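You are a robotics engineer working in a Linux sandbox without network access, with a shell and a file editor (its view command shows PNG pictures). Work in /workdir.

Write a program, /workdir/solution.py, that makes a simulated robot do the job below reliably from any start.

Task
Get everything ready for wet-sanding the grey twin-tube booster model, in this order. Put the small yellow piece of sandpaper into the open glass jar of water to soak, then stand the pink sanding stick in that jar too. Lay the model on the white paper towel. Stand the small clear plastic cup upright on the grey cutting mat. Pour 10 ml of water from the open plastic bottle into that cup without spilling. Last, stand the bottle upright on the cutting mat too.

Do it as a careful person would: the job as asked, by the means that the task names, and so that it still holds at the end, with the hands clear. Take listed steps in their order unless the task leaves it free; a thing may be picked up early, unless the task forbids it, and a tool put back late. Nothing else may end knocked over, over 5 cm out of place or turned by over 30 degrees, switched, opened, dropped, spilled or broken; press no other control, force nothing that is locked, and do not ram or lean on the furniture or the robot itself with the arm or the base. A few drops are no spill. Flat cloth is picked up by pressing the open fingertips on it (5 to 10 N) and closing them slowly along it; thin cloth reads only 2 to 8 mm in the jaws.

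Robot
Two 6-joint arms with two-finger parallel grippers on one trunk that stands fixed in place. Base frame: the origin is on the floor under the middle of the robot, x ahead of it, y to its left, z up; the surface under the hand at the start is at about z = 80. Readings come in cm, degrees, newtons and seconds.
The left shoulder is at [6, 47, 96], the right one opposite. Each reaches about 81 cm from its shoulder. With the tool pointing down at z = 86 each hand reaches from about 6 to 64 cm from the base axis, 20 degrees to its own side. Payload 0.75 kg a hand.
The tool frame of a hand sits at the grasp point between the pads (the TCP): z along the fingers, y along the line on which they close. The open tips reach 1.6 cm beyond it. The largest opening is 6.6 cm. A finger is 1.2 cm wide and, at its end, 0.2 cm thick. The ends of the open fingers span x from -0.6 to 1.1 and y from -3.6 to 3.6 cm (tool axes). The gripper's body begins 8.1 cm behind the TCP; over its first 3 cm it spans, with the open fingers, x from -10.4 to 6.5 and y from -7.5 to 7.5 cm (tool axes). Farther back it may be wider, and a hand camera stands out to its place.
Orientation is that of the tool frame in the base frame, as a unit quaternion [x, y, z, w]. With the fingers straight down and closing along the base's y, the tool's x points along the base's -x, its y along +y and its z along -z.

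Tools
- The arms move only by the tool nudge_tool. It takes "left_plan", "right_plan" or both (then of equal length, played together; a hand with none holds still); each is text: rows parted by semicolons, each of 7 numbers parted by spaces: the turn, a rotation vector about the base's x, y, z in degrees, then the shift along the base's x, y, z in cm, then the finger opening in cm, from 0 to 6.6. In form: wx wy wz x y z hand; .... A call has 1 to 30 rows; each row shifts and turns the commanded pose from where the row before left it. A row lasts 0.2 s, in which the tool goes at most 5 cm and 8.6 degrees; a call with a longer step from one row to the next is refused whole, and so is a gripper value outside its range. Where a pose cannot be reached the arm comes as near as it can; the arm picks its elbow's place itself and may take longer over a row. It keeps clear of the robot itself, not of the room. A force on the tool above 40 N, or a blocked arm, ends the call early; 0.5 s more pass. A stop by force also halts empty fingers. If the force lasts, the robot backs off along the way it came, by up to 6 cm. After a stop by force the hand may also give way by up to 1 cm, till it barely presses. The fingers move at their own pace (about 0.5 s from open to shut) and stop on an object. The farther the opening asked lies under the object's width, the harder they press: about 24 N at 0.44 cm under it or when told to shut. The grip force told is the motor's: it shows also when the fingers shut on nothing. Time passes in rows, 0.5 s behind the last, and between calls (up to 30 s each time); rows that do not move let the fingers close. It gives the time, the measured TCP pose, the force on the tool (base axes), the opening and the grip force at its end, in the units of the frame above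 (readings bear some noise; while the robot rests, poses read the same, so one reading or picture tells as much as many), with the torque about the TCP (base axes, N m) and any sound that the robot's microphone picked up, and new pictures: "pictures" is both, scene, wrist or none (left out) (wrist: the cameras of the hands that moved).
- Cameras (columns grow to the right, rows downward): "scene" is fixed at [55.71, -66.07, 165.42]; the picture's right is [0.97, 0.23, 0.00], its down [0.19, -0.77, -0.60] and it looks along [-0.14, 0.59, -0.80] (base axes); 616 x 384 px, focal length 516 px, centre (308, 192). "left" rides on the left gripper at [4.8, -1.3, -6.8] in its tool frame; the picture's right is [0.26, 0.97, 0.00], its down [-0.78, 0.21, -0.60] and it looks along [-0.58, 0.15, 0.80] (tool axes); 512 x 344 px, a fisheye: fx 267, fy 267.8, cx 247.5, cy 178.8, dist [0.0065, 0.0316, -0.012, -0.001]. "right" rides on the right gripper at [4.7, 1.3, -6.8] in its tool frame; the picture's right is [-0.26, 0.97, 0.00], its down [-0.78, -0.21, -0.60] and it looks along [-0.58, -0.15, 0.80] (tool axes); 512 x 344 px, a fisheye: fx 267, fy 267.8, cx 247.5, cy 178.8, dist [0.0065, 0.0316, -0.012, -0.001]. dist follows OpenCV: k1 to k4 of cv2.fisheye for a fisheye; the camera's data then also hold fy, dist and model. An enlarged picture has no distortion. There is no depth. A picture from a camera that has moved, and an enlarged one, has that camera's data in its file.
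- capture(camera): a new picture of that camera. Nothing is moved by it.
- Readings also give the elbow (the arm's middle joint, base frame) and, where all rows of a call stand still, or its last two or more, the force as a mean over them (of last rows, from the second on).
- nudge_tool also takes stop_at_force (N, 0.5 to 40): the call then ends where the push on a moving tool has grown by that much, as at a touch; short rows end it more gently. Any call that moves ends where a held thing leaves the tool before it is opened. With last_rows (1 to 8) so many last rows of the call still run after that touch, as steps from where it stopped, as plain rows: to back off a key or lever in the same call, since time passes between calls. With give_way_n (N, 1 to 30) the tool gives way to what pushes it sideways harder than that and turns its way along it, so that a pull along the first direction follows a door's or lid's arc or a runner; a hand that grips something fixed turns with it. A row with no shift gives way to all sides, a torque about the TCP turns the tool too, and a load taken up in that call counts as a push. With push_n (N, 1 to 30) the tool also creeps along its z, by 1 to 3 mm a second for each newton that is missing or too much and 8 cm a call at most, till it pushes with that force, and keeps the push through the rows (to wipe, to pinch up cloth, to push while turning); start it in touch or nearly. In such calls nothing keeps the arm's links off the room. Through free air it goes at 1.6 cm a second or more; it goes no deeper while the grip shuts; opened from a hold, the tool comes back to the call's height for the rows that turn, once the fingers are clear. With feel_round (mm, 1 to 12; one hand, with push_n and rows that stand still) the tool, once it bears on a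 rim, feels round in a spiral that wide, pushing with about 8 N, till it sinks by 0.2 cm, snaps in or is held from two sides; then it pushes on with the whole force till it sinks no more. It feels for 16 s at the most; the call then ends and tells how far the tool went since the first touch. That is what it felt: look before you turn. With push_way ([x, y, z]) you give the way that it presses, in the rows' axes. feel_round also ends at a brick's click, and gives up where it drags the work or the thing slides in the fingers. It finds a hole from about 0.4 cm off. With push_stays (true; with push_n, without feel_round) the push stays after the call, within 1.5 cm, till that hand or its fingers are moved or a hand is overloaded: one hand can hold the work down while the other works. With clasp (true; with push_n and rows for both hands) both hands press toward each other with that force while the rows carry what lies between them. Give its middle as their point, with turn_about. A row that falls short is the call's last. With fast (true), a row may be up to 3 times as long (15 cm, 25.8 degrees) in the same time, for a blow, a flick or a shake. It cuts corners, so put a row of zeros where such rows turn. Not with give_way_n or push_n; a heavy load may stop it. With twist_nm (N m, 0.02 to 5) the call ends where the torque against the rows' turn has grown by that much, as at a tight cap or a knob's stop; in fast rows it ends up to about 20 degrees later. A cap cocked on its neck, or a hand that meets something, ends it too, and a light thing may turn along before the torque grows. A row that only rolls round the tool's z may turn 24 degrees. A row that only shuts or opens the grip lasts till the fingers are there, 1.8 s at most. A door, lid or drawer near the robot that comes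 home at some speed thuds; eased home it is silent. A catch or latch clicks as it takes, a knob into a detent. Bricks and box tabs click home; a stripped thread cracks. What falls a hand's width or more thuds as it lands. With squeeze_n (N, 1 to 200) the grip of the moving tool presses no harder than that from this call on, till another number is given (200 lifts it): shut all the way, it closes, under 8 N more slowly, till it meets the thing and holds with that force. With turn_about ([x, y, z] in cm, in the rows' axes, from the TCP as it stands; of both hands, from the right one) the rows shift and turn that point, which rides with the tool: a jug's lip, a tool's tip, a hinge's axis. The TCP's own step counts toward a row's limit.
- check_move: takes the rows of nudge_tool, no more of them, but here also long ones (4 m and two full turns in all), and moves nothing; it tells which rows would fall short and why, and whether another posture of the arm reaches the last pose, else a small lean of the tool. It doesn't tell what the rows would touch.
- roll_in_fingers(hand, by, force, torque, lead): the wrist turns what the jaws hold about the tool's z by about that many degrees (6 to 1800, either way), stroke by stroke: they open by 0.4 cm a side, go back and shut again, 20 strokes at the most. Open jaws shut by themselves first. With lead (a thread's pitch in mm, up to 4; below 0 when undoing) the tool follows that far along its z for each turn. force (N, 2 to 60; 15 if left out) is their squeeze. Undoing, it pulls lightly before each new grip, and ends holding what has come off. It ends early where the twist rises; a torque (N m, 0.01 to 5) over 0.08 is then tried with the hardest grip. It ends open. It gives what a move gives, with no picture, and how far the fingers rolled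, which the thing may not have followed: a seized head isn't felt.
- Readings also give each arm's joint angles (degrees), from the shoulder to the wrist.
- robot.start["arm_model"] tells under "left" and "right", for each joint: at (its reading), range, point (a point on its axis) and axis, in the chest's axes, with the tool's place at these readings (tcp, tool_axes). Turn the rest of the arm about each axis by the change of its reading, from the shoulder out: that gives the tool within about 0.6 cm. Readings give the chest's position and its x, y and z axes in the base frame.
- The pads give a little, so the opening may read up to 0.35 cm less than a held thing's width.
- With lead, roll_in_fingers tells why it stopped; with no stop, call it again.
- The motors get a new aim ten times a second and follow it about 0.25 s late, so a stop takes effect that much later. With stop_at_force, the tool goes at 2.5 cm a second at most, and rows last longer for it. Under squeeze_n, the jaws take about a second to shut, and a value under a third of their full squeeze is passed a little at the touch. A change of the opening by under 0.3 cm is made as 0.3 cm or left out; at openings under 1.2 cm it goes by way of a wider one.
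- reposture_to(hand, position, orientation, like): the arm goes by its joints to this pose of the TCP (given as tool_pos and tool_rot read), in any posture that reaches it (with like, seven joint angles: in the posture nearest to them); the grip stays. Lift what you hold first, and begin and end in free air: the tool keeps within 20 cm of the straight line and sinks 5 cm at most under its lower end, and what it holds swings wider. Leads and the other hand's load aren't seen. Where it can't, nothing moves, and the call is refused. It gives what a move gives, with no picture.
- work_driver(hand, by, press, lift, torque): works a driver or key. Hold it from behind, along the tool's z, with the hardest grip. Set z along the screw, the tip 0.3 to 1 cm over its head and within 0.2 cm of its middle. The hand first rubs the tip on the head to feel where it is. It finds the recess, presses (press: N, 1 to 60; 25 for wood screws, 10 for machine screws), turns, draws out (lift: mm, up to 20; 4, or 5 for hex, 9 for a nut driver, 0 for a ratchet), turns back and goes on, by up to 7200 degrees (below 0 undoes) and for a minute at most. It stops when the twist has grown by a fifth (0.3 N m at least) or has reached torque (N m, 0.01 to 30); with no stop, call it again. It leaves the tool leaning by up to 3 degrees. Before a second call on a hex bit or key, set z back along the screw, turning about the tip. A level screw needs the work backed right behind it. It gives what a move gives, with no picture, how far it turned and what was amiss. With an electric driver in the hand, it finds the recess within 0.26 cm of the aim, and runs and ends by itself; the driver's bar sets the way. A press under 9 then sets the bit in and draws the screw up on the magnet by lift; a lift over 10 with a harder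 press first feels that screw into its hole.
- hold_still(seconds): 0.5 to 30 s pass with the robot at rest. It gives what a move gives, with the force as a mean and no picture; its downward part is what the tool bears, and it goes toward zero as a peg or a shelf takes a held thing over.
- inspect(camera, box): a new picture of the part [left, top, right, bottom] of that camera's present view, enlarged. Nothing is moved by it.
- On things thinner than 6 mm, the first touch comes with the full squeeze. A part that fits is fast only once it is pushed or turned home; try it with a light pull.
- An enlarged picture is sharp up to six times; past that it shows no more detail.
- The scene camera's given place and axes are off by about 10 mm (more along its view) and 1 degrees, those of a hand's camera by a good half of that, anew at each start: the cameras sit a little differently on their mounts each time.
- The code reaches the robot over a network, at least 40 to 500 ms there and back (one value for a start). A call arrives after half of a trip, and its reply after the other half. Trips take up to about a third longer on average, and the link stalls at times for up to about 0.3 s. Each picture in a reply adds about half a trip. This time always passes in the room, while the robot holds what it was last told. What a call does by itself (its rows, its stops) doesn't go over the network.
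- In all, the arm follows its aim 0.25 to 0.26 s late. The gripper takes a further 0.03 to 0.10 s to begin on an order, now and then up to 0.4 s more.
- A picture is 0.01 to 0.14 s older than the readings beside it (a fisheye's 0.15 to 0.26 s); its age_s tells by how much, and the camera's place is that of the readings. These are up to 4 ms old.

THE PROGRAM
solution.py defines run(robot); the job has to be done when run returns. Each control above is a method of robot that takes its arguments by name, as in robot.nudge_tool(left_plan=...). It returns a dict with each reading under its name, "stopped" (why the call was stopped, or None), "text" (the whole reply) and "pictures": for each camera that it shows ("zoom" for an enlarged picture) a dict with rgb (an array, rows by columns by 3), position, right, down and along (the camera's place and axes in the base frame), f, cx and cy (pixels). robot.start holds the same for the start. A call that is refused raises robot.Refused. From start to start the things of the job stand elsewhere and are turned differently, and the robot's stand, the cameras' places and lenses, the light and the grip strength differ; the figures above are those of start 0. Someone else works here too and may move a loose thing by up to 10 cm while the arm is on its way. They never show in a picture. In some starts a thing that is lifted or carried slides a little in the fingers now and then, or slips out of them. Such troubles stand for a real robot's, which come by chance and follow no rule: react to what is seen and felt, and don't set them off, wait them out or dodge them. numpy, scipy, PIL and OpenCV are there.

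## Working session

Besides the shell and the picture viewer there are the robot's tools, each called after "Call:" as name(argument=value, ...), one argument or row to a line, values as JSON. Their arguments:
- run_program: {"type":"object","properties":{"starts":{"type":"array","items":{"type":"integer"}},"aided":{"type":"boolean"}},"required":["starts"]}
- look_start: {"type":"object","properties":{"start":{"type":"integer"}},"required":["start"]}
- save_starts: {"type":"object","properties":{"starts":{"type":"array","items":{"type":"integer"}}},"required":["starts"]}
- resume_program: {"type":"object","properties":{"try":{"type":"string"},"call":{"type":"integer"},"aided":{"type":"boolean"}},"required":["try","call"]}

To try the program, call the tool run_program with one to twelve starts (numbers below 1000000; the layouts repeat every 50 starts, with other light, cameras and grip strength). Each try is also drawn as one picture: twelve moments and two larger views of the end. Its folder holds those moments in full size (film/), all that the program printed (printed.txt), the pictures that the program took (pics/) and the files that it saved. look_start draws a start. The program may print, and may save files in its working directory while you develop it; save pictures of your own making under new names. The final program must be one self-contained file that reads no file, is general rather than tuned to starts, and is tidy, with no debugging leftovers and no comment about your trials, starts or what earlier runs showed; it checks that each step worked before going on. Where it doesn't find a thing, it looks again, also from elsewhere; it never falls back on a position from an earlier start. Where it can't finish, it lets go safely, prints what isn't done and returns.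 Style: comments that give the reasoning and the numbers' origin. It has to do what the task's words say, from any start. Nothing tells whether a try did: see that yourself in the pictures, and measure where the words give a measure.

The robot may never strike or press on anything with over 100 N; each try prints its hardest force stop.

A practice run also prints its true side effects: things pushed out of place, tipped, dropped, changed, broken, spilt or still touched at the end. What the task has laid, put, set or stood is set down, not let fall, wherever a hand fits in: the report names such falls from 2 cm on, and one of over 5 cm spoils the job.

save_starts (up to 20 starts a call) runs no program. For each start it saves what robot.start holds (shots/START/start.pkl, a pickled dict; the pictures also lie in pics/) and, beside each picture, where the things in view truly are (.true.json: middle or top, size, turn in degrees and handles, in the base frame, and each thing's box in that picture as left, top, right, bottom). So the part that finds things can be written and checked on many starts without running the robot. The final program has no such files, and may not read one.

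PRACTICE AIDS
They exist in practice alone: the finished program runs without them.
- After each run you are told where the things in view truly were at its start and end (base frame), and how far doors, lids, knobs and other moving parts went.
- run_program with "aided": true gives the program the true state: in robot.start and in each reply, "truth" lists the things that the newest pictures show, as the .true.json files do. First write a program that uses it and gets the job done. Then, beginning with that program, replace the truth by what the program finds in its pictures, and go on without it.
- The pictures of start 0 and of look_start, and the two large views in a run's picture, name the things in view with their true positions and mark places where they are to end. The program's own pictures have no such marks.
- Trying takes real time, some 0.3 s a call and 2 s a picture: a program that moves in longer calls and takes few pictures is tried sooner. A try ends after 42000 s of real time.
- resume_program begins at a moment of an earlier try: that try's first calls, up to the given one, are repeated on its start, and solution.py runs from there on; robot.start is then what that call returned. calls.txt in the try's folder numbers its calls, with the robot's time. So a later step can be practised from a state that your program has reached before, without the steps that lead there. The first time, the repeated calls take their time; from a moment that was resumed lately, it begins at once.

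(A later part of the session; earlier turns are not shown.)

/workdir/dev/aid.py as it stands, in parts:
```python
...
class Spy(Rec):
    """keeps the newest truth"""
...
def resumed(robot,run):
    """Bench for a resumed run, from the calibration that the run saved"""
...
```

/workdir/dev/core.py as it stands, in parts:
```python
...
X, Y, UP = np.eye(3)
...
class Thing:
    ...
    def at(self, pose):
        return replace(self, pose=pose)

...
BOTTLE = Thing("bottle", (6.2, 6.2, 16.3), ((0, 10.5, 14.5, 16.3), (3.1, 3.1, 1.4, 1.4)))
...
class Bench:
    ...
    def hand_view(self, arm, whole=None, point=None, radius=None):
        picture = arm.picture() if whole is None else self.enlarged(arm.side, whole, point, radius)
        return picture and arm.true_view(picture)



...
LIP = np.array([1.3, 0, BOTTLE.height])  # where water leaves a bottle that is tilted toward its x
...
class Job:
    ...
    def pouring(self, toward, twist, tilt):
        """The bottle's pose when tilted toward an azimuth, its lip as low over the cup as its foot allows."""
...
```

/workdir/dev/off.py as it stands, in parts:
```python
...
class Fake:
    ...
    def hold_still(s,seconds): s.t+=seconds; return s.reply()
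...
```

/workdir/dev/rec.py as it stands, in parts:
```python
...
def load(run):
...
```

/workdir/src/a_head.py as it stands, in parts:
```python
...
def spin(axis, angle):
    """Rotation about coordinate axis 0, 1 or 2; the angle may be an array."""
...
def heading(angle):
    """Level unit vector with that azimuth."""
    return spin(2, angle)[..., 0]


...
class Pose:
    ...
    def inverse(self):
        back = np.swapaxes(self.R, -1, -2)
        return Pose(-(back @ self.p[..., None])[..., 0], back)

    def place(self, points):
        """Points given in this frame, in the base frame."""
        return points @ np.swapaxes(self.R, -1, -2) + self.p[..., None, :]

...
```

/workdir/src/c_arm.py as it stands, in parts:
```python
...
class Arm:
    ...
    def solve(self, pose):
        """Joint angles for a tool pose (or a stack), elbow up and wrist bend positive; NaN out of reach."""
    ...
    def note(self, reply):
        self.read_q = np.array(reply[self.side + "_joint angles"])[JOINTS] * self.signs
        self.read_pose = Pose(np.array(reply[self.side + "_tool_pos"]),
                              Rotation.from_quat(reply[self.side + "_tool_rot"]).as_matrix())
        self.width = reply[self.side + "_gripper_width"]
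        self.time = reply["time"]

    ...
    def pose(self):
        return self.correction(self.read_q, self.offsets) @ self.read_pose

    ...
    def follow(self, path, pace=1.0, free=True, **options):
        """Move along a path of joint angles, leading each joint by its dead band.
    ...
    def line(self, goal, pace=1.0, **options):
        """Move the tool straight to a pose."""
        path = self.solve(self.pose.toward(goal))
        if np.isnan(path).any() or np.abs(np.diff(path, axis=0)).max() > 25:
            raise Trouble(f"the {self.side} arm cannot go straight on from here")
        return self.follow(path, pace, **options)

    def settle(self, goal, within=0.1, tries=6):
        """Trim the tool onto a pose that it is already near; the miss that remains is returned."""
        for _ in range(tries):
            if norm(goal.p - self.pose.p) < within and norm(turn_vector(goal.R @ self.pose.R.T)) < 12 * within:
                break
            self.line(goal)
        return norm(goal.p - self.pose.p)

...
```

```bash
cd /workdir && cat src/f_bench.py src/g_job.py
```

```text
# ---------------------------------------------------------------- robot and bench together

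# Looks at the mat that between them tell all joint offsets apart (picked for the least variance):
# waist turn from the mat's direction, reach, the fingers' azimuth from the arm's, their lean, roll.
CALIBRATION_LOOKS = [(-12, 48, 40, 20, 100), (12, 58, 40, 40, 100), (12, 58, 0, 40, 60),
                     (12, 38, -40, 40, -100), (0, 58, -40, 40, -150), (-12, 58, 40, 40, -20)]
BENCH = "bench"
HIGH = TABLE + 25  # at this tool height the whole hand clears the 16 cm bottle, even uncalibrated


class Bench:
    def __init__(self, robot):
        self.robot = robot
        self.left, self.right = self.arms = Arm(robot, "left"), Arm(robot, "right")
        self.scene = View.of(robot.start["pictures"]["scene"])
        self.things = {}  # by name, where each was last seen or set down
        self.mat = find_mat([View.of(picture) for picture in robot.start["pictures"].values()])

    def other(self, arm):
        return self.right if arm is self.left else self.left

    def parked(self, arm):
        """A posture high up at the arm's own side, out of the other's way and of the pictures."""
        toward = -arm.outward * 12
        return arm.solve(Pose(at_height(arm.shoulder, HIGH + 5) + 25 * heading(toward), leaning(toward, 10)))

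    # -- calibration

    def calibrate(self):
        """Find the joint offsets, the cameras' true poses and the mat's, from pictures of the mat."""
        for arm in self.arms:
            arm.reposture(arm.solve(self.raised(arm, arm.pose, HIGH + 3)))
            arm.follow([arm.q, self.parked(arm)], pace=1.3)
        sights = []
        for arm in self.arms:
            inward, to_mat = -arm.outward, azimuth(self.mat.p - arm.shoulder)
            for waist, reach, aside, lean, roll in CALIBRATION_LOOKS:
                toward = to_mat + inward * waist
                pose = Pose(at_height(arm.shoulder, HIGH) + reach * heading(toward),
                            leaning(toward + inward * aside, lean, inward * roll))
                arm.follow([arm.q, arm.solve(pose)], pace=1.3)
                view = View.of(arm.picture())
                seen_at = match_mat(view, self.mat, 9, range(-9, 10, 3))
                sight = sight_mat(view, seen_at)
                if sight.good:
                    sights.append((arm, arm.read_q, view.pose, sight))
            if sum(entry[0] is arm for entry in sights) < 4:
                raise Trouble(f"the {arm.side} camera saw too little of the mat to calibrate that arm")
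            arm.follow([arm.q, self.parked(arm)], pace=1.3)
        self.fit_arms(sights)
        self.fit_scene_camera()

    def fit_arms(self, sights):
        start = np.r_[self.mat.p[:2], MAT_TOP, azimuth(self.mat.R[:, 0])]
        # Spreads as given: a few degrees a joint, half a degree and half a cm at a camera's mount.
        spread = np.r_[[2.5] * 6, [0.55] * 6, [2.5] * 6, [0.55] * 6, 5, 5, 0.1, 5]

        def misfit(x):
            from_base, parts = flat_pose(*start + x[24:]).inverse(), [x / spread]
            for arm, read_q, camera, sight in sights:
                own = x[:12] if arm is self.left else x[12:24]
                parts.append(sight.misfit(from_base @ arm.correction(read_q, own[:6]) @ camera
                                          @ small_pose(own[6:])) / 2)
            return np.concatenate(parts)

        fit = least_squares(misfit, np.zeros(28))
        self.left.offsets, self.left.mount, self.right.offsets, self.right.mount = fit.x[:24].reshape(4, 6)
        self.mat = flat_pose(*start + fit.x[24:])
        error = 2 * fit.fun[28:].std()
        print(f"calibrated on {len(sights)} pictures, to {error:.2f} px")
        if error > 1.5:
            raise Trouble("the pictures of the mat do not agree with the arms' readings")

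    def fit_scene_camera(self):
        view = self.scene_view()
        rough = sight_mat(view, match_mat(view, self.mat, 9, (-3, 0, 3)))
        if not rough.good:
            raise Trouble("the scene camera does not show the mat")
        self.scene = replace(view, pose=self.mat @ rough.view.pose)
        halves = [self.scene_view(self.mat.p + side * 11 * self.mat.R[:, 1], 15) for side in (-1, 1)]
        sights = [sight_mat(half, self.mat, (0.3, 0.15)) for half in halves if half]
        fit = least_squares(lambda x: np.concatenate([s.misfit(rough.view.pose @ small_pose(x))
                                                      for s in sights + [rough]]), np.zeros(6))
        self.scene = replace(view, pose=self.mat @ rough.view.pose @ small_pose(fit.x))

    # -- pictures

    def enlarged(self, camera, whole, point, radius):
        """An enlarged picture of a ball round a point, or None if that is out of the camera's view."""
        ball = point + radius * np.vstack([whole.pose.R.T[:2], -whole.pose.R.T[:2]])
        pixels, size = whole.pixel(ball), whole.rgb.shape[1::-1]
        low, high = np.clip(pixels.min(0), 0, size), np.clip(pixels.max(0), 0, size)
        if (high - low).min() < 12:
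            return None
        return self.robot.inspect(camera=camera, box=[int(v) for v in (*low, *high)])["pictures"]["zoom"]

    def scene_view(self, point=None, radius=None):
        if point is None:
            picture = self.robot.capture(camera="scene")["pictures"]["scene"]
        else:
            picture = self.enlarged("scene", self.scene, point, radius)
        return picture and replace(View.of(picture), pose=self.scene.pose)

    def hand_view(self, arm, whole=None, point=None, radius=None):
        picture = arm.picture() if whole is None else self.enlarged(arm.side, whole, point, radius)
        return picture and arm.true_view(picture)



    # -- keeping clear

    def room(self, arm, q, opening, load=None, handled=()):
        """Least distance from the arm and its load (points in the tool frame) to the bench and all on it.

        Fingers and load may touch what is named as handled.
        """
        tool = arm.tool(q)
        front, back = tool.place(finger_points(opening)), arm.body(q)
        if load is not None:
            front = np.concatenate([front, tool.place(load)], -2)
        both = np.concatenate([front, back], -2)
        gaps = [(back if BENCH in handled else both)[..., 2].min(-1) - MAT_TOP]
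        gaps += [thing.distance(back if name in handled else both).min(-1) for name, thing in self.things.items()]
        gaps.append(ARM_BASE.at(flat_pose(*arm.shoulder[:2], TABLE)).distance(both).min(-1))
        return np.min(gaps, 0)

    def comfort(self, arm, stages):
        """For stacks of tool poses that are to follow each other: 1 where all have room and reach to spare,
        0 or less where one touches or cannot be reached. A stage is (poses, opening, load, handled).
        """
        postures = [arm.solve(stage[0]) for stage in stages]
        score = np.min([arm.ease(q) for q in postures], 0) / 10
        score[(np.abs(np.diff(postures, axis=0)) > 70).any((0, 2))] = -1  # a joint would have to go right round
        for q, (_, opening, load, handled) in zip(postures, stages):
            for some in np.array_split(np.flatnonzero(score > 0), 1 + len(score) // 500):
                room = self.room(arm, q[some], opening, None if load is None else load[some], handled)
                score[some] = np.minimum(score[some], (room - 0.2) / 1.8)
        return np.minimum(score, 1)

    def raised(self, arm, pose, height):
        """The pose lifted to a height, and drawn toward the shoulder as far as the reach asks."""
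        if height <= pose.p[2]:
            return pose
        inward = unit(at_height(arm.shoulder - pose.p, 0))
        for draw in range(0, 30, 2):
            lifted = Pose(at_height(pose.p, height) + draw * inward, pose.R)
            if arm.ease(arm.solve(lifted)) > min(2, arm.ease(arm.solve(pose)) - 1):
                break
        return lifted

    def route(self, arm, start, goal, lowest, upright=False):
        """The lowest way up, across and down (as joint angles) that keeps a margin to everything."""
        ends = [arm.tool(start), arm.tool(goal)]
        best = (-np.inf, None)
        for height in np.arange(max(lowest, min(end.p[2] for end in ends)), HIGH + 20, 3):
            up, over = (self.raised(arm, end, height) for end in ends)
            rise, descent = arm.solve(ends[0].toward(up, 1.5)), arm.solve(over.toward(ends[1], 1.5))
            across = arm.solve(up.toward(over, 1.5)) if upright else np.linspace(rise[-1], descent[0], 30)
            path = np.vstack([rise, across, descent])
            ease = arm.ease(path)
            if ease.min() < min(0, ease[0], ease[-1]) - 3 or np.abs(np.diff(path, axis=0)).max() > 20:
                continue
            # The arm cuts corners by a centimetre or two; near the ends it goes slowly and needs less.
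            room = self.room(arm, path, arm.opening, arm.held and arm.held.points)
            gone = np.r_[0, np.cumsum(norm(np.diff(arm.tool(path).p, axis=0)))]
            margin = np.minimum(np.minimum(room[0] + 0.12 * gone, room[-1] + 0.12 * (gone[-1] - gone)) - 0.4, 2.5)
            spare = (room - margin).min()
            if spare >= 0:
                return path
            best = max(best, (spare, path) if room.min() > 0.3 else best, key=lambda item: item[0])
        return best[1]

    def travel(self, arm, goal, lowest=HIGH - 3, upright=False, pace=1.2):
        path = self.route(arm, arm.q, arm.solve(goal) if isinstance(goal, Pose) else goal, lowest, upright)
        if path is None:
            raise Trouble(f"the {arm.side} arm has no free way")
        arm.follow(path, pace)

    def park(self, arm):
        if np.abs(arm.q - self.parked(arm)).max() > 5:
            self.travel(arm, self.parked(arm), pace=1.4)


# ---------------------------------------------------------------- the job

LIP = np.array([1.3, 0, BOTTLE.height])  # where water leaves a bottle that is tilted toward its x
LOOK_BACK = 10.0  # from this far before a grasp the hand camera sees the thing clear of the fingers


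def tips_at(point, axes):
    """Tool poses whose lowest fingertip corner (the tips span x from 0 to 0.8) is at the point."""
    corner = np.zeros(axes.shape[:-1]) + [0, 0, TIP]
    corner[..., 0] = np.clip(0.4 - 4 * axes[..., 2, 0], 0, 0.8)
    return Pose(point - (axes @ corner[..., None])[..., 0], axes)


@dataclass
class Grasps:
    """Ways to take a thing: tool poses in its frame, each with a cost, and how the fingers are set."""
    poses: Pose
    cost: np.ndarray
    opening: float
    width: tuple      # what the fingers may read when they hold it
    squeeze: float


def lengthwise_grasps(offset, height, leans, best_lean):
    """Across a long thing, that far behind its middle, the fingers leaning toward the other end."""
    end, lean, roll = combinations((0, 180), leans, (0, 180))
    return tips_at(-offset * heading(end) + height * UP, leaning(end, lean, roll)), np.abs(lean - best_lean) / 60


def paper_grasps():
    # Pinched across its curl it folds lengthwise. Taken by one end, at a lean, it can enter the jar
    # end first: flat, its 5.8 cm diagonal would not pass the 5 cm mouth.
    return Grasps(*lengthwise_grasps(1.4, 0.0, range(0, 41, 5), 40), 2.6, (0.06, 0.9), 24)


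def stick_grasps():
    # Taken near one end at a lean, so that the hand is above the jar and not level when it stands upright.
    return Grasps(*lengthwise_grasps(4.6, 0.12, (20, 30, 40), 40), 3.6, (1.4, 2.15), 12)


def model_grasps():
    # Both tubes are wider than the hand, so one finger goes into the 0.9 cm gap between them;
    # with the tips 0.7 cm below the tubes' axes it is 0.5 cm thick there.
    side, end, lean, roll = combinations((-1, 1), (0, 180), range(0, 51, 10), (0, 180))
    axes = leaning(end, lean, roll)
    grip = np.outer(side, Y) * TUBE_OFFSET + UP * TUBE_RADIUS
    return Grasps(Pose(grip - axes @ [0.4, 0, TIP - 0.8], axes), lean / 150, 3.85, (2.8, 3.6), 15)


def cup_grasps():
    # By the rim, so that it hangs level; it weighs 0.2 N with its water and is thin.
    toward, lean, roll = combinations(range(0, 360, 15), range(0, 61, 10), (0, 180))
    axes = leaning(toward, lean, roll)
    return Grasps(Pose(UP * (CUP.height - 0.2) - axes @ [0.35, 0, 0.1], axes), lean / 150, 6.4, (3.7, 4.9), 4)


def bottle_grasps():
    # From the side at the label, above the water's weight, with the camera under the hand.
    toward, lean, height = combinations(range(0, 360, 10), (65, 72, 78, 84, 90), (7.6, 8.4))
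    axes = leaning(toward, lean)
    return Grasps(Pose(np.outer(height, UP) - axes @ [0.35, 0, -0.3], axes), (90 - lean) / 150, WIDE_OPEN,
                  (5.5, 6.45), 18)


class Job:
    def __init__(self, bench):
        self.bench, self.things = bench, bench.things

    # -- planning

    def pick_comfort(self, arm, thing, grasps):
        poses = thing.pose @ grasps.poses
        return self.bench.comfort(arm, [(poses.backed(back), grasps.opening, None, [thing.name, BENCH])
                                        for back in (0, 3, 6, LOOK_BACK)])

    def place_comfort(self, arm, kind, holds, goals, opening, handled=()):
        """Comfort of setting a thing down at goals, held as given, and of drawing the hand back."""
        poses, handled = goals @ holds, [kind.name, BENCH, *handled]
        load = holds.inverse().place(kind.at(flat_pose(0, 0, 0)).points)
        load = np.broadcast_to(load, (len(poses.p), *load.shape[-2:]))
        return self.bench.comfort(arm, [(poses, opening, load, handled), (poses.shifted(4 * UP), opening, load, handled),
                                        (poses.backed(6), opening, None, handled)])

    def choose(self, thing, grasps, afterwards, arms):
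        """The arm and grasp that are best both for picking up and for what is to be done afterwards."""
        options = []
        for arm in arms:
            comfort = self.pick_comfort(arm, thing, grasps)
            for k in np.argsort(grasps.cost - comfort)[:60]:
                if comfort[k] > 0 and comfort[k] - grasps.cost[k] > max([-9] + [o[0] for o in options]):
                    later = afterwards(arm, grasps.poses[k])
                    if later > -5:
                        options.append((min(comfort[k], later) - grasps.cost[k], arm, grasps.poses[k]))
        if not options:
            raise Trouble(f"no hand can get at the {thing.name}")
        return max(options, key=lambda option: option[0])[1:]

    def best(self, comfort, cost):
        """Index and worth of the best option; the worth is far below 0 where none can be done."""
        worth = np.where(comfort > 0, comfort - cost, -9)
        return worth.argmax(), worth.max()

    # -- sandpaper into the jar

    def paper_goal(self, arm, hold):
        """The tool pose that takes the folded paper deepest into the jar, end first."""
        jar, paper = self.things[JAR.name], FOLDED_PAPER.at(hold.inverse())
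        toward, lean = combinations(range(0, 360, 15), range(0, 41, 5))
        # The hand leans the other way from how it took the paper, which steepens that by both leans.
        axes = leaning(toward, lean, 180 if paper.pose.p[0] < 0 else 0)
        hanging = Pose(np.zeros((len(axes), 3)), axes).place(paper.points)
        middle = (hanging.max(1) + hanging.min(1)) / 2 * [1, 1, 0] + hanging.min(1) * UP
        drop = np.full(len(axes), 9.0)
        for height in np.arange(4, 0.2, -0.25):
            poses = Pose(jar.pose.p + (JAR_FLOOR + height) * UP - middle, axes)
            fingers = poses.place(finger_points(1.2)) - jar.pose.p
            clear = np.maximum(JAR_MOUTH - norm(fingers[..., :2]), fingers[..., 2] - JAR.height).min(1) > 0.2
            drop[clear] = height
        poses = Pose(jar.pose.p + np.outer(JAR_FLOOR + drop, UP) - middle, axes)
        comfort = self.bench.comfort(arm, [(poses.shifted(up * UP), 2.5, None, [JAR.name]) for up in (0, 4, 8)])
        k, worth = self.best(comfort * (drop < 9), drop / 4 + np.ptp(hanging[..., :2], axis=1).max(1) / 50)
        return poses[k], worth

    # -- sanding stick into the jar

    def stick_goal(self, arm, hold):
        """The stick's pose leaning in the jar, almost as it comes to rest there (30 degrees)."""
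        jar, lower = self.things[JAR.name], -np.sign(hold.p[0])
        toward, lean = combinations(range(0, 360, 10), (-24, 24))
        axes = spin(2, toward) @ spin(1, 90 + lean) @ spin(2, 90 - 90 * lower)
        aside = heading(toward) * np.sign(lean)[:, None]
        foot = jar.pose.p - 1.5 * aside + (JAR_FLOOR + 0.2) * UP
        goals = Pose(foot - axes @ [lower * STICK.size[0] / 2, 0, STICK.height / 2], axes)
        poses = goals @ hold
        comfort = self.bench.comfort(arm, [(stage, 3.6, None, [STICK.name]) for stage in (
            poses, poses.backed(6), poses.shifted(1.5 * aside + 8.5 * UP))])
        # Its top should stay out of the way of the hands that come for the cup, bottle and model.
        top = jar.pose.p + 5.5 * aside
        crowding = sum(np.maximum(1 - norm((top - self.things[kind.name].pose.p)[:, :2]) / 18, 0)
                       for kind in (CUP, BOTTLE, MODEL))
        k, worth = self.best(comfort, crowding / 2 + (1 + poses.R[:, 2, 2]) / 4)
        return goals[k], worth

    # -- model onto the towel

    def model_goal(self, arm, hold):
        towel = self.things[TOWEL.name]
        end, askew = combinations((0, 180), (-10, 0, 10))
        goals = towel.pose @ Pose(np.outer(np.ones(len(end)), 0.1 * UP), spin(2, end + askew))
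        k, worth = self.best(self.place_comfort(arm, MODEL, hold, goals, 3.9, [TOWEL.name]), np.abs(askew) / 50)
        return goals[k], worth

    # -- cup and bottle onto the mat

    def mat_spots(self, kind):
        """Places for a vessel in the mat's quarter nearest to the left arm, and what each costs.

        Well inside the edges is best, but the arm may not reach that far.
        """
        x, y = combinations(np.arange(3.3, 13, 1.6), np.arange(4.8, 17, 1.6))
        corner = np.sign((self.bench.left.shoulder - self.bench.mat.p) @ self.bench.mat.R)[:2]
        spots = self.bench.mat.place(np.c_[(MAT_HALF - np.c_[x, y]) * corner, np.zeros(len(x))])
        return spots, 0.25 * (x < 4) + 0.25 * (y < 6)

    def vessel_goal(self, arm, hold, kind, spots, costs, opening, wrist=None):
        """The best of these spots, and the vessel's turn there."""
        spot, aside = combinations(range(len(spots)), range(-60, 61, 10))
        spots, costs = spots[spot.astype(int)], costs[spot.astype(int)]
        goals = Pose(spots, spin(2, azimuth(spots - arm.shoulder) + aside - azimuth(hold.R[:, 2])))
        comfort = self.place_comfort(arm, kind, hold, goals, opening)
        if wrist is not None:
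            comfort *= self.same_wrist(arm.solve(goals @ hold), wrist)
        k, worth = self.best(comfort, costs)
        return goals[k], worth

    @staticmethod
    def same_wrist(q, other):
        """Whether the hand can go from one posture to the other with only a turn about the vertical."""
        return (np.abs(q - other)[..., [3, 5]] < 150).all(-1)

    def cup_goal(self, arm, hold, wrist):
        spots, costs = self.mat_spots(CUP)
        # The nearer it is to the left arm, the easier it is to pour into.
        far = norm(spots - self.bench.left.shoulder)
        near = far < far.min() + 8
        return self.vessel_goal(arm, hold, CUP, spots[near], (costs + (far - far.min()) / 20)[near], 6.0, wrist)

    def bottle_goal(self, arm, hold, wrist):
        spots, costs = self.mat_spots(BOTTLE)
        free = self.things[CUP.name].distance(spots) > 4.8
        return self.vessel_goal(arm, hold, BOTTLE, spots[free], costs[free], WIDE_OPEN, wrist)

    # -- pouring

    def pouring(self, toward, twist, tilt):
        """The bottle's pose when tilted toward an azimuth, its lip as low over the cup as its foot allows."""
        cup, angle = self.things[CUP.name], np.radians(tilt)
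        tilted = spin(2, toward) @ spin(1, tilt)
        foot = BOTTLE.height * np.cos(angle) + (BOTTLE.size[0] / 2 - LIP[0]) * np.sin(angle)
        height = np.maximum(foot + np.interp(tilt, (50, 70), (2.5, 1.0)), CUP.height + 1.3)
        back = np.interp(tilt, (0, 40), (7.0, 0.6))  # the stream leaves the lip forward
        lip = cup.pose.p + np.multiply.outer(height, UP) - np.asarray(back)[..., None] * heading(toward)
        return Pose(lip - tilted @ LIP, tilted @ spin(2, twist))

    def pour_plan(self, arm, hold, wrist):
        """The way to tilt the bottle and its twist about its own axis, with the plan's worth."""
        # Tilted mostly sideways the bottle lies on a finger and cannot swing between the pads.
        toward, aside = combinations(range(0, 360, 10), (-90, -75, -60, -45, 45, 60, 75, 90))
        twist = aside - azimuth(hold.R[:, 2])
        load = np.broadcast_to(BOTTLE.at(hold.inverse()).points, (len(toward), *BOTTLE.at(hold).points.shape))
        stages = []
        for tilt in (0, 20, 40, 60, 75, 85, 96):
            poses = self.pouring(toward, twist, tilt) @ hold
            stages += [(poses, WIDE_OPEN, None, [BOTTLE.name]), (poses, WIDE_OPEN, load, [BOTTLE.name, CUP.name, BENCH])]
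        comfort = self.bench.comfort(arm, stages) * self.same_wrist(arm.solve(stages[0][0]), wrist)
        k, worth = self.best(comfort, (90 - np.abs(aside)) / 150)
        return (toward[k], twist[k]), worth

    def watching(self, arm, toward, pourer):
        """A posture from which the arm's camera looks into the cup, past the bottle's mouth.

        At 25 degrees from the vertical the water's far edge shows, and shifts well as the water rises.
        """
        target = self.things[CUP.name].pose.p + 2.5 * UP
        way, lean, roll, ahead, distance = combinations(range(0, 360, 15), range(0, 61, 10), range(0, 360, 20),
                                                        (18, 32, 46), (22, 27))
        axes = leaning(way, lean, roll)
        sight = (axes @ spin(1, -ahead))[..., 2]  # between the open fingers, toward the tool's -x
        slant, beside = np.degrees(np.arccos(-sight[:, 2])), np.abs(wrap(azimuth(-sight) - toward))
        some = (np.abs(slant - 25) < 5) & (beside < 105)
        poses = Pose(target - distance[:, None] * sight - axes @ arm.camera.p, axes)[some]
        comfort = self.bench.comfort(arm, [(poses, WIDE_OPEN, None, ())])
        for k in np.flatnonzero(comfort > 0):
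            q = arm.solve(poses[k])
            gap = pourer.query(np.vstack([arm.body(q), poses[k].place(finger_points(WIDE_OPEN))]))[0].min()
            comfort[k] = min(comfort[k], (gap - 2.5) / 3)
        k, worth = self.best(comfort, (beside / 300 + (distance - 22) / 50 + np.abs(slant - 25) / 50)[some])
        return arm.solve(poses[k]), worth
```

```bash
cd /workdir && cat solution.py dev/aid.py dev/off.py dev/sv.py dev/rec.py dev/t4.py dev/build.py; tail -40 runs/018_start3/printed.txt; ls runs/018_start3
```

```text
import sys; sys.path.insert(0,'/workdir/dev')
from aid import *
def run(robot):
    robot=Spy(robot); b,G=resumed(robot,'015_start3'); J=Job(b); a=b.left; a.opening=0; r=b.right
    robot.capture(camera='scene'); t=true_thing(G,robot.T['water bottle']); h=t.pose.inverse()@a.pose; a.held=BOTTLE.at(h.inverse())
    (tw,tt),w=J.pour_plan(a,h,a.q); print('pour',tw,tt,w,h.p)
    Q=a.solve(J.pouring(tw,tt,np.arange(0,97,8.))@h); T=a.tool(Q)
    tree=cKDTree(np.concatenate([a.body(Q),T.place(finger_points(6.2)),T.place(a.held.points)],1).reshape(-1,3))
    q,w=J.watching(r,tw,tree); print('watch',q,w); cup=b.things['cup']
    b.travel(r,q); W=b.hand_view(r); robot.note('view',view=W,kind='whole'); print('cam',W.pose.p-cup.pose.p)
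    def look(tag):
        robot.note('view',view=b.hand_view(r,W,cup.pose.p+2.8*UP,3.6),kind='cup',of=tag,time=a.time,tool=a.pose)
    look('empty')
    b.travel(a,J.pouring(tw,tt,0.)@h,lowest=0,upright=True,pace=.7)
    a.follow(a.solve(J.pouring(tw,tt,np.arange(0,73,2.))@h),.5); a.settle(J.pouring(tw,tt,72.)@h)
    pickle.dump(dict(G=G,things=b.things,mat=b.mat,scene=b.scene,cal=[(a.offsets,a.mount) for a in b.arms],h=h,plan=(tw,tt),aims=[(x.aim,x.extra_lead) for x in b.arms],n=robot.n),open('cal.pkl','wb'))
    robot.note('view',view=b.hand_view(a),kind='own')
    for tilt in np.arange(76,85.1,1):
        rep=a.line(J.pouring(tw,tt,tilt)@h,.3); B=a.pose@h.inverse(); tl=np.degrees(np.arccos(B.R[2,2]))
        look('%.1f'%tl); robot.note('view',view=b.scene_view(cup.pose.p+4*UP,6),kind='side',of='%.1f'%tl)
        print(tilt,round(tl,2),a.time,(B.place((spin(2,-tt)@LIP)[None])[0]-cup.pose.p),robot.T['water bottle']['tilt'],[l for l in rep['text'].split('\n') if 'sound' in l or 'hear' in l])
    a.line(J.pouring(tw,tt,74.)@h,.6); robot.hold_still(seconds=2); look('end')
"""dev only: truth mapped into the calibrated world, saved calibration for resumed runs"""
from core import *; from rec import Rec
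import pickle,os
np.set_printoptions(precision=2,suppress=True,linewidth=200)
NAMES={'curled sandpaper':PAPER,'fine sanding stick':STICK,'twin booster model':MODEL,'paper towel':TOWEL,'rinse jar':JAR,'water cup':CUP,'water bottle':BOTTLE}
def gauge(mat,T):
    if 'twin booster model' in T: c=np.array(T['twin booster model']['centre'])+[6.9,-4.6,0]
    else: c=np.array(T['curled sandpaper']['centre'])+[33.7,1.6,0]
    m=flat_pose(mat.p[0],mat.p[1],mat.p[2],wrap(azimuth(mat.R[:,0]),180))
    return m@flat_pose(c[0],c[1],80.2).inverse()
def true_thing(G,t):
    k=NAMES[t['name']]
    if 'own_corners' in t:
        c=np.array(t['own_corners']); e=[c[1]-c[0],c[3]-c[0]]; yaw=azimuth(max(e,key=norm)); z=80
    else: yaw=t['yaw']; z=t['foot_top_z'][0]
    return k.at(G@flat_pose(t['centre'][0],t['centre'][1],z,yaw))
class Spy(Rec):
    """keeps the newest truth"""
    def __init__(s,robot):
        s.T={}; super().__init__(robot); s.T0=dict(s.T)
    def _dump(s,name,kw,r):
        super()._dump(name,kw,r)
        s.last=r
        for t in (r.get('truth') or []):
            if 'centre' in t: s.T[t['name']]=t
def show(robot,*names):
    robot.capture(camera='scene')
    for n in names:
        t=robot.T[n]; print('   TRUE',n,{k:v for k,v in t.items() if k not in('name','box','size','corners')})
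from rec import load
def resumed(robot,run):
    """Bench for a resumed run, from the calibration that the run saved"""
    run='/workdir/runs/'+run; C=pickle.load(open(run+'/cal.pkl','rb'))
    import glob
    for other in sorted(glob.glob('/workdir/runs/*_'+run.split('_')[-1]+'/log.pkl')):
        with open(other,'rb') as f: st=pickle.load(f)[3]
        if st['time']==0: break
    now=robot.start; robot.start=st
    b=Bench.__new__(Bench); b.robot=robot; b.left,b.right=b.arms=Arm(robot,'left'),Arm(robot,'right')
    b.mat,b.scene,b.things=C['mat'],C['scene'],C['things']
    r=robot.hold_still(seconds=.5)
    for a,(o,m) in zip(b.arms,C['cal']):
        a.offsets,a.mount=o,m; a.note(r); a.reposture(a.q)
    return b,C['G']
"""offline bench from the saved truth (no robot)"""
from aid import *
import json
class Fake:
    """perfect tracking of the commanded pose"""
    class Refused(Exception): pass
    def __init__(s,st):
        s.start=st; s.arms={k:Arm(s,k) for k in ('left','right')}; s.cmd={k:a.tool(a.read_q) for k,a in s.arms.items()}; s.w=dict(left=6.6,right=6.6); s.t=0; s.trace=[]
    def reply(s):
        r=dict(time=s.t,stopped=None,pictures={})
        for k,a in s.arms.items():
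            j=np.zeros(7); j[JOINTS]=a.solve(s.cmd[k])*a.signs; assert np.isfinite(j).all(),'aim out of reach'
            r.update({k+'_joint angles':j,k+'_tool_pos':s.cmd[k].p,k+'_tool_rot':Rotation.from_matrix(s.cmd[k].R).as_quat(),k+'_gripper_width':s.w[k],k+'_force':[0,0,0]})
        return r
    def nudge_tool(s,**kw):
        for k in s.arms:
            for row in (kw[k+'_plan'].split(';') if k+'_plan' in kw else []):
                v=np.array(row.split(),float); P=s.cmd[k]; s.cmd[k]=Pose(P.p+v[3:6],turn(v[:3])@P.R); s.w[k]=v[6]; s.t+=.2; s.trace.append((k,s.cmd[k]))
        s.t+=.7; return s.reply()
    def reposture_to(s,hand,position,orientation,like):
        s.cmd[hand]=Pose(np.array(position),Rotation.from_quat(orientation).as_matrix()); s.t+=2; return s.reply()
    def hold_still(s,seconds): s.t+=seconds; return s.reply()
_st=None
def truth(s):
    T={}
    for c in ['left','right','scene']:
        for t in json.load(open(f'/workdir/shots/{s}/pics/000_{c}.true.json'))['things']:
            if 'centre' in t: T[t['name']]=t
    return T
def offline(s):
    global _st
    if _st is None:
        with open('/workdir/runs/009_start3/log.pkl','rb') as f: _st=pickle.load(f)[3]
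    r=Fake(_st); T=truth(s)
    b=Bench.__new__(Bench); b.robot=r; b.left,b.right=b.arms=Arm(r,'left'),Arm(r,'right')
    c=np.array(T['twin booster model']['centre'])+[6.9,-4.6,0]; b.mat=flat_pose(c[0],c[1],80.2)
    I=flat_pose(0,0,0); b.things={k.name:true_thing(I,T[n]) for n,k in NAMES.items() if n in T and k is not TOWEL}
    b.towel=TOWEL.at(flat_pose(c[0]-26.2,c[1]-22.1,80,93.5))
    for a in b.arms: a.leads=lambda q:np.zeros((2,6)); a.reposture(b.parked(a))
    return b
from views import *
import sys,glob
run=sorted(glob.glob('/workdir/runs/'+sys.argv[1]+'*'))[0]; cols=int(sys.argv[2]) if len(sys.argv)>2 else 4; W=int(sys.argv[3]) if len(sys.argv)>3 else 400
N=[n for n in notes(run) if n['view'] is not None]
if len(sys.argv)>4: N=[N[i] for i in eval('list('+sys.argv[4]+')')]
ims=[label(cv2.resize(bgr(n['view']),(W,int(W*n['view'].rgb.shape[0]/n['view'].rgb.shape[1])),interpolation=cv2.INTER_AREA),str(k)+' '+n.get('kind','')+' '+n.get('of','')) for k,n in enumerate(N)]
cv2.imwrite('/workdir/dev/m.png',grid(ims,cols))
"""dev only: wraps robot, records every call + reply to log.pkl in the run folder"""
import pickle, os, numpy as np
class Rec:
    def __init__(s, robot):
        s._r=robot; s.start=robot.start; s.Refused=robot.Refused; s.n=0
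        s.f=open('log.pkl','wb'); s._dump('start',{},robot.start)
    def _dump(s,name,kw,r):
        pickle.dump((s.n,name,kw,r),s.f); s.f.flush()
    def note(s,tag,**kw):
        pickle.dump((s.n,'note',dict(tag=tag,**kw),None),s.f); s.f.flush()
    def __getattr__(s,name):
        fn=getattr(s._r,name)
        def call(**kw):
            s.n+=1
            r=fn(**kw); s._dump(name,kw,r); return r
        return call
def load(run):
    import glob
    if isinstance(run,int): run=glob.glob('/workdir/runs/%03d_*'%run)[0]
    out=[]
    with open(run+'/log.pkl','rb') as f:
        while True:
            try: out.append(pickle.load(f))
            except EOFError: return out
from off import *
b=offline(3); J=Job(b); C=pickle.load(open('/workdir/runs/015_start3/cal.pkl','rb')); b.things.clear(); b.things.update(C['things']); h=C['h']; tw,tt=C['plan']; a=b.left; a.held=BOTTLE.at(h.inverse())
Q=a.solve(J.pouring(tw,tt,np.arange(0,97,8.))@h); T=a.tool(Q)
tree=cKDTree(np.concatenate([a.body(Q),T.place(finger_points(6.2)),T.place(a.held.points)],1).reshape(-1,3))
q,w=J.watching(b.right,tw,tree); print('watch',q,w); b.travel(b.right,q); print((b.right.pose@b.right.camera).p-b.things['cup'].pose.p)
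import glob
src=''.join(open(f).read() for f in sorted(glob.glob('/workdir/src/[a-z]_*.py')))
open('/workdir/dev/core.py','w').write(src.rstrip()+'\n')
pour 30.0 24.802464692572784 0.5593517699017343 [-0.09 -0.4   8.38]
watch [ 31.21  45.14  48.63  52.62  48.95 133.71] -0.16140600177680847
cam [ 5.12 -9.1  27.12]
76.0 75.93 361.1 [-0.53 -0.26  6.76] 73 []
77.0 76.7 363.2 [-0.54 -0.27  6.43] 74 []
78.0 78.19 365.6 [-0.4  -0.38  6.17] 76 []
79.0 79.09 367.3 [-0.74 -0.2   5.55] 77 []
80.0 80.0 369.4 [-0.54 -0.25  5.6 ] 77 []
81.0 80.88 371.3 [-0.48 -0.31  5.34] 78 []
82.0 81.87 373.1 [-0.55 -0.31  5.15] 80 []
83.0 83.0 375.3 [-0.51 -0.3   4.97] 80 []
84.0 84.12 377.2 [-0.41 -0.27  5.51] 81 []
85.0 85.0 378.9 [-0.5  -0.27  5.21] 82 []
cal.pkl
calls.txt
film
film.png
log.pkl
pics
printed.txt
solution.py
```

```bash
cd /workdir && python3 dev/sv.py 018 6 320 && cat dev/views.py
```

```text
from core import *; from rec import load; from plot import grid
np.set_printoptions(precision=2,suppress=True,linewidth=200)
def notes(run,tag='view'): return [e[2] for e in load(run) if e[1]=='note' and e[2]['tag']==tag]
def bgr(v): return np.ascontiguousarray(np.clip(v.rgb,0,255).astype(np.uint8)[...,::-1])
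def draw(im,v,pts,col=(0,0,255),r=1):
    for u in v.pixel(np.asarray(pts).reshape(-1,3)):
        if abs(u).max()<5000: cv2.circle(im,(int(round(u[0]*8)),int(round(u[1]*8))),r*4,col,-1,cv2.LINE_AA,3)
    return im
def label(im,t): cv2.putText(im,str(t),(4,14),0,.5,(0,0,255),1); return im
```

View /workdir/dev/m.png

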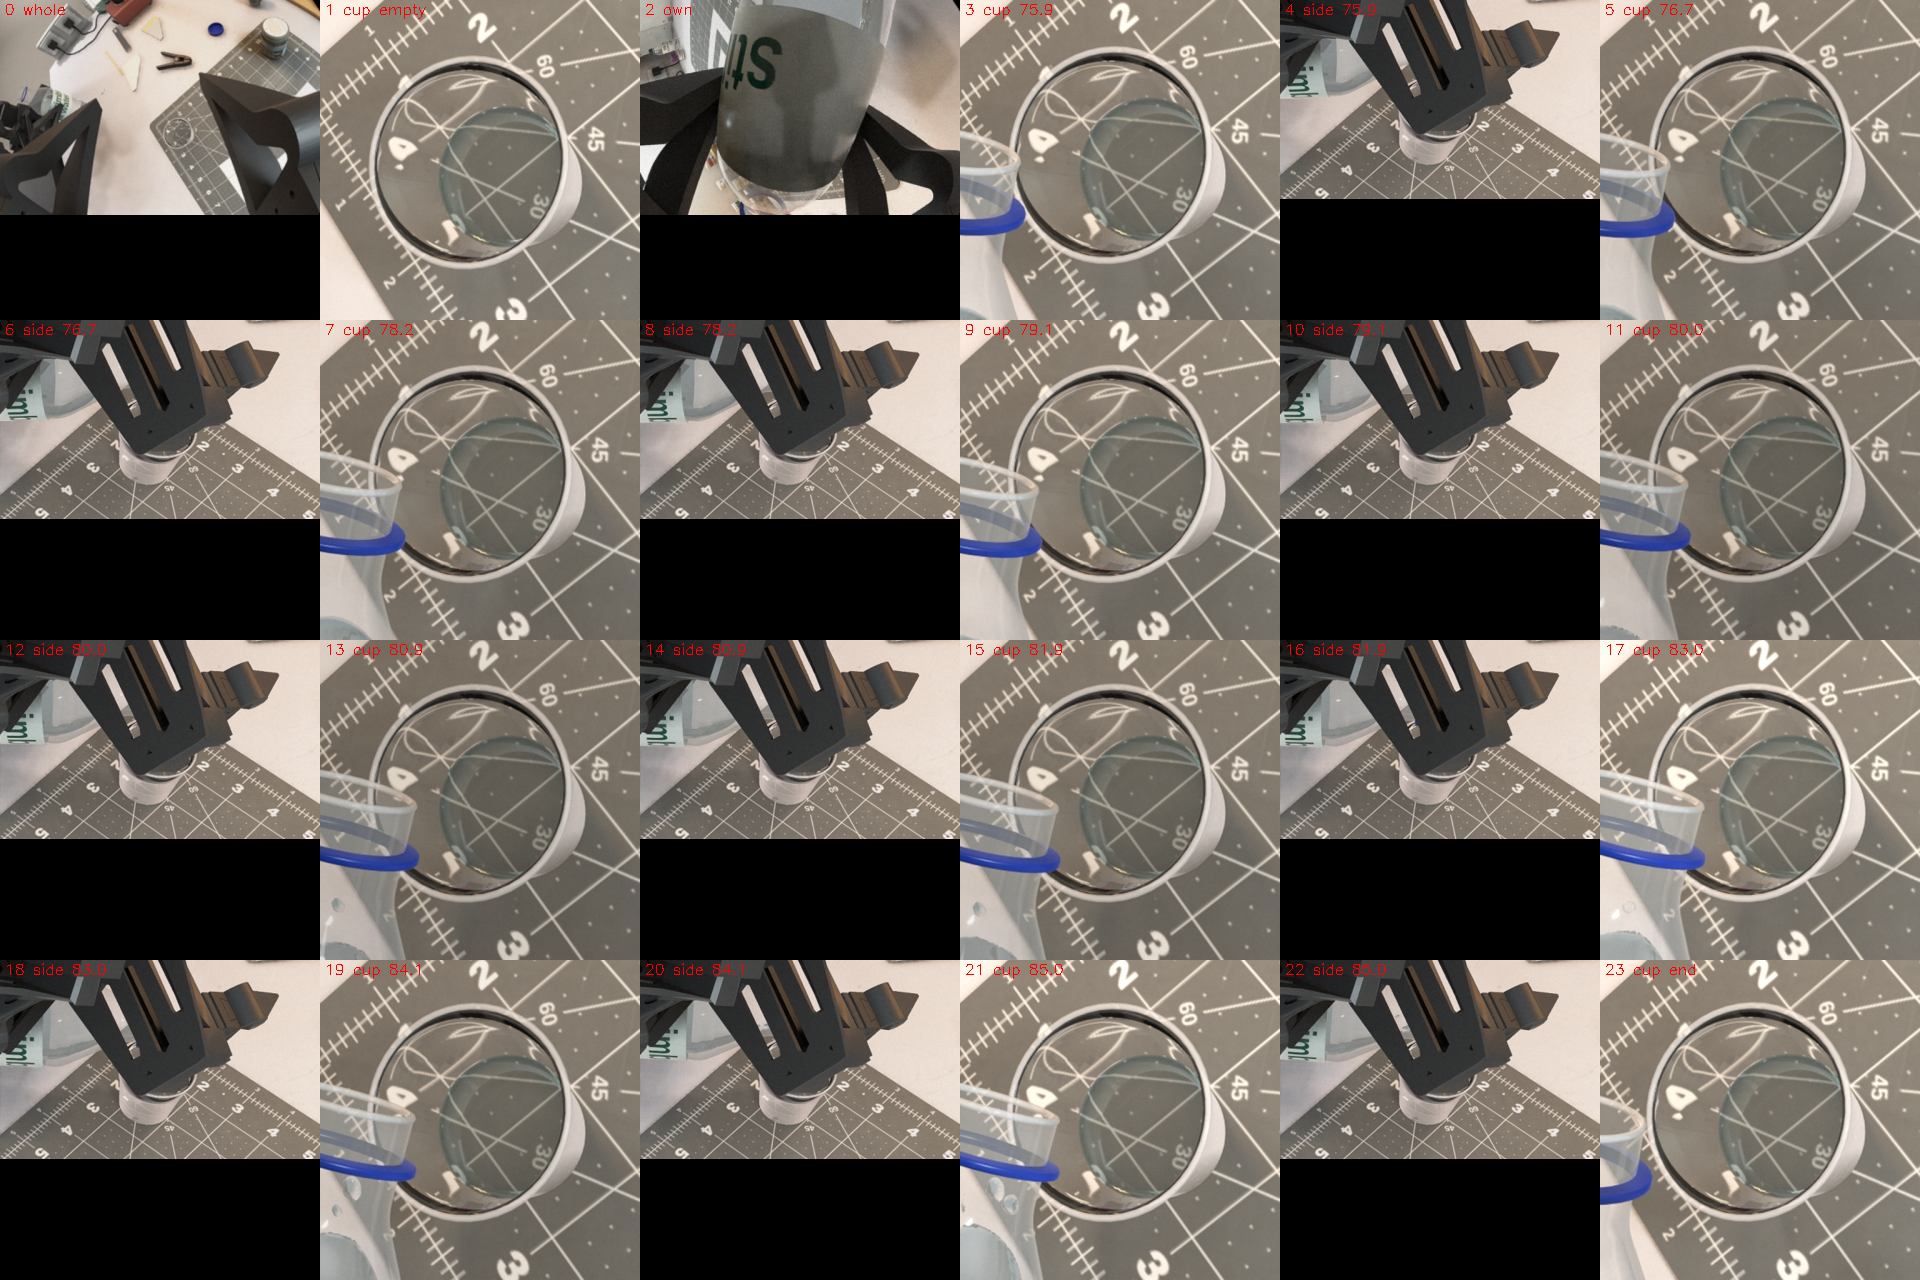

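```bash
cd /workdir && python3 dev/sv.py 018 3 600 [1,17,19,21,22,23] && cat runs/018_start3/calls.txt | tail -5 | cut -c1-200
```

```text
230 379.1 s inspect
231 379.6 s inspect
232 381.8 s nudge_tool
233 384.6 s hold_still
234 384.8 s inspect
```

View /workdir/dev/m.png

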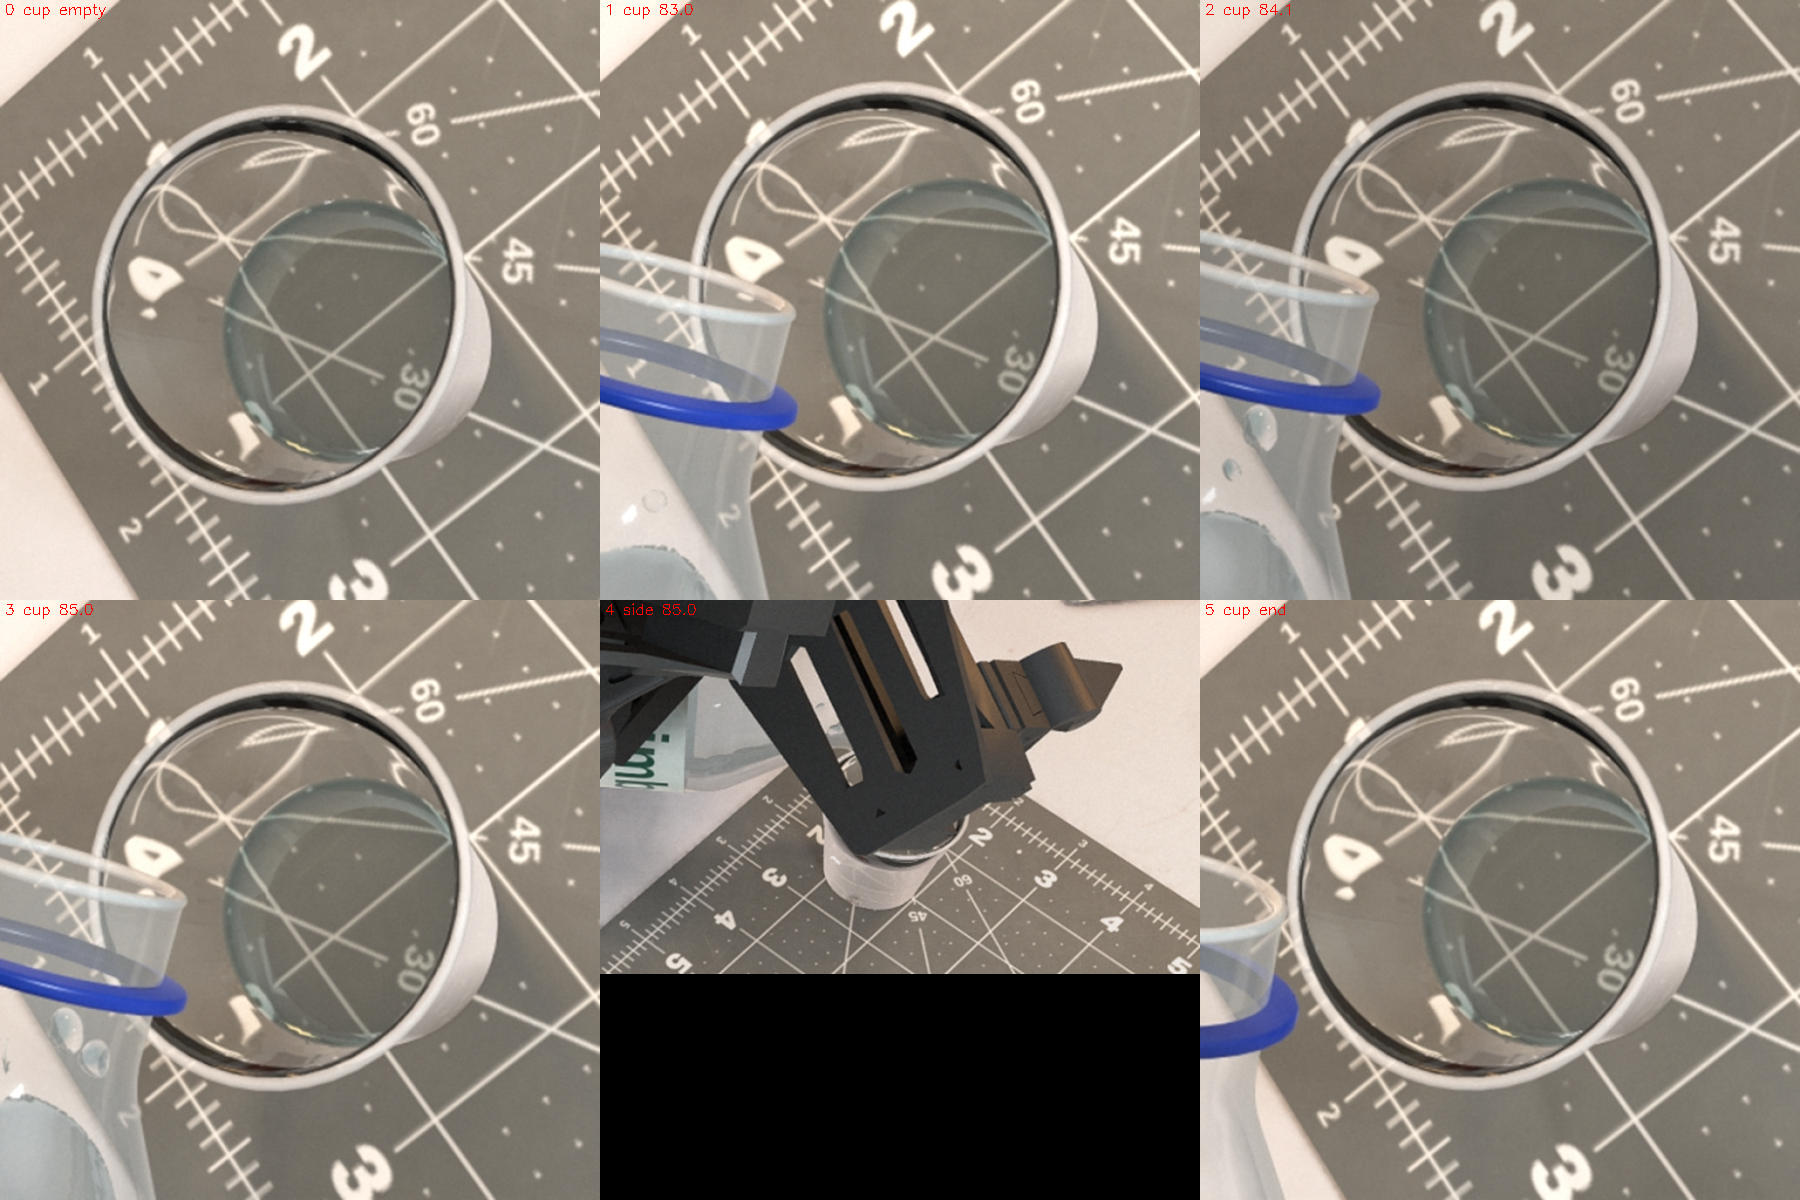

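```bash
cd /workdir && cat > solution.py <<'E'
import sys; sys.path.insert(0,'/workdir/dev')
from aid import *
def run(robot):
    robot=Spy(robot); b,G=resumed(robot,'018_start3'); J=Job(b); a=b.left; a.opening=0; r=b.right
    C=pickle.load(open('/workdir/runs/018_start3/cal.pkl','rb')); h=C['h']; tw,tt=C['plan']; a.extra_lead=C['aims'][0][1]
    a.held=BOTTLE.at(h.inverse()); cup=b.things['cup']
    W=b.hand_view(r)
    def look(tag):
        robot.note('view',view=b.hand_view(r,W,cup.pose.p+3.5*UP-1.5*heading(tw),5),kind='cup',of=tag,time=a.time,tool=a.pose)
    a.follow(a.solve(J.pouring(tw,tt,np.arange(74,85,2.))@h),.3); a.settle(J.pouring(tw,tt,85.)@h)
    for tilt in np.arange(86,93.1,1):
        rep=a.line(J.pouring(tw,tt,tilt)@h,.3); B=a.pose@h.inverse(); tl=np.degrees(np.arccos(B.R[2,2]))
        look('%.1f'%tl); rep=robot.hold_still(seconds=1); look('%.1f+'%tl)
        print(tilt,round(tl,2),a.time,(B.place((spin(2,-tt)@LIP)[None])[0]-cup.pose.p),robot.T['water bottle']['tilt'],[l for l in rep['text'].split('\n') if 'sound' in l or 'hear' in l])
    a.line(J.pouring(tw,tt,74.)@h,.6); robot.hold_still(seconds=2); look('end')
    print(robot.T['water bottle'],robot.T['water cup'])
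E
```

```text
(no output)
```

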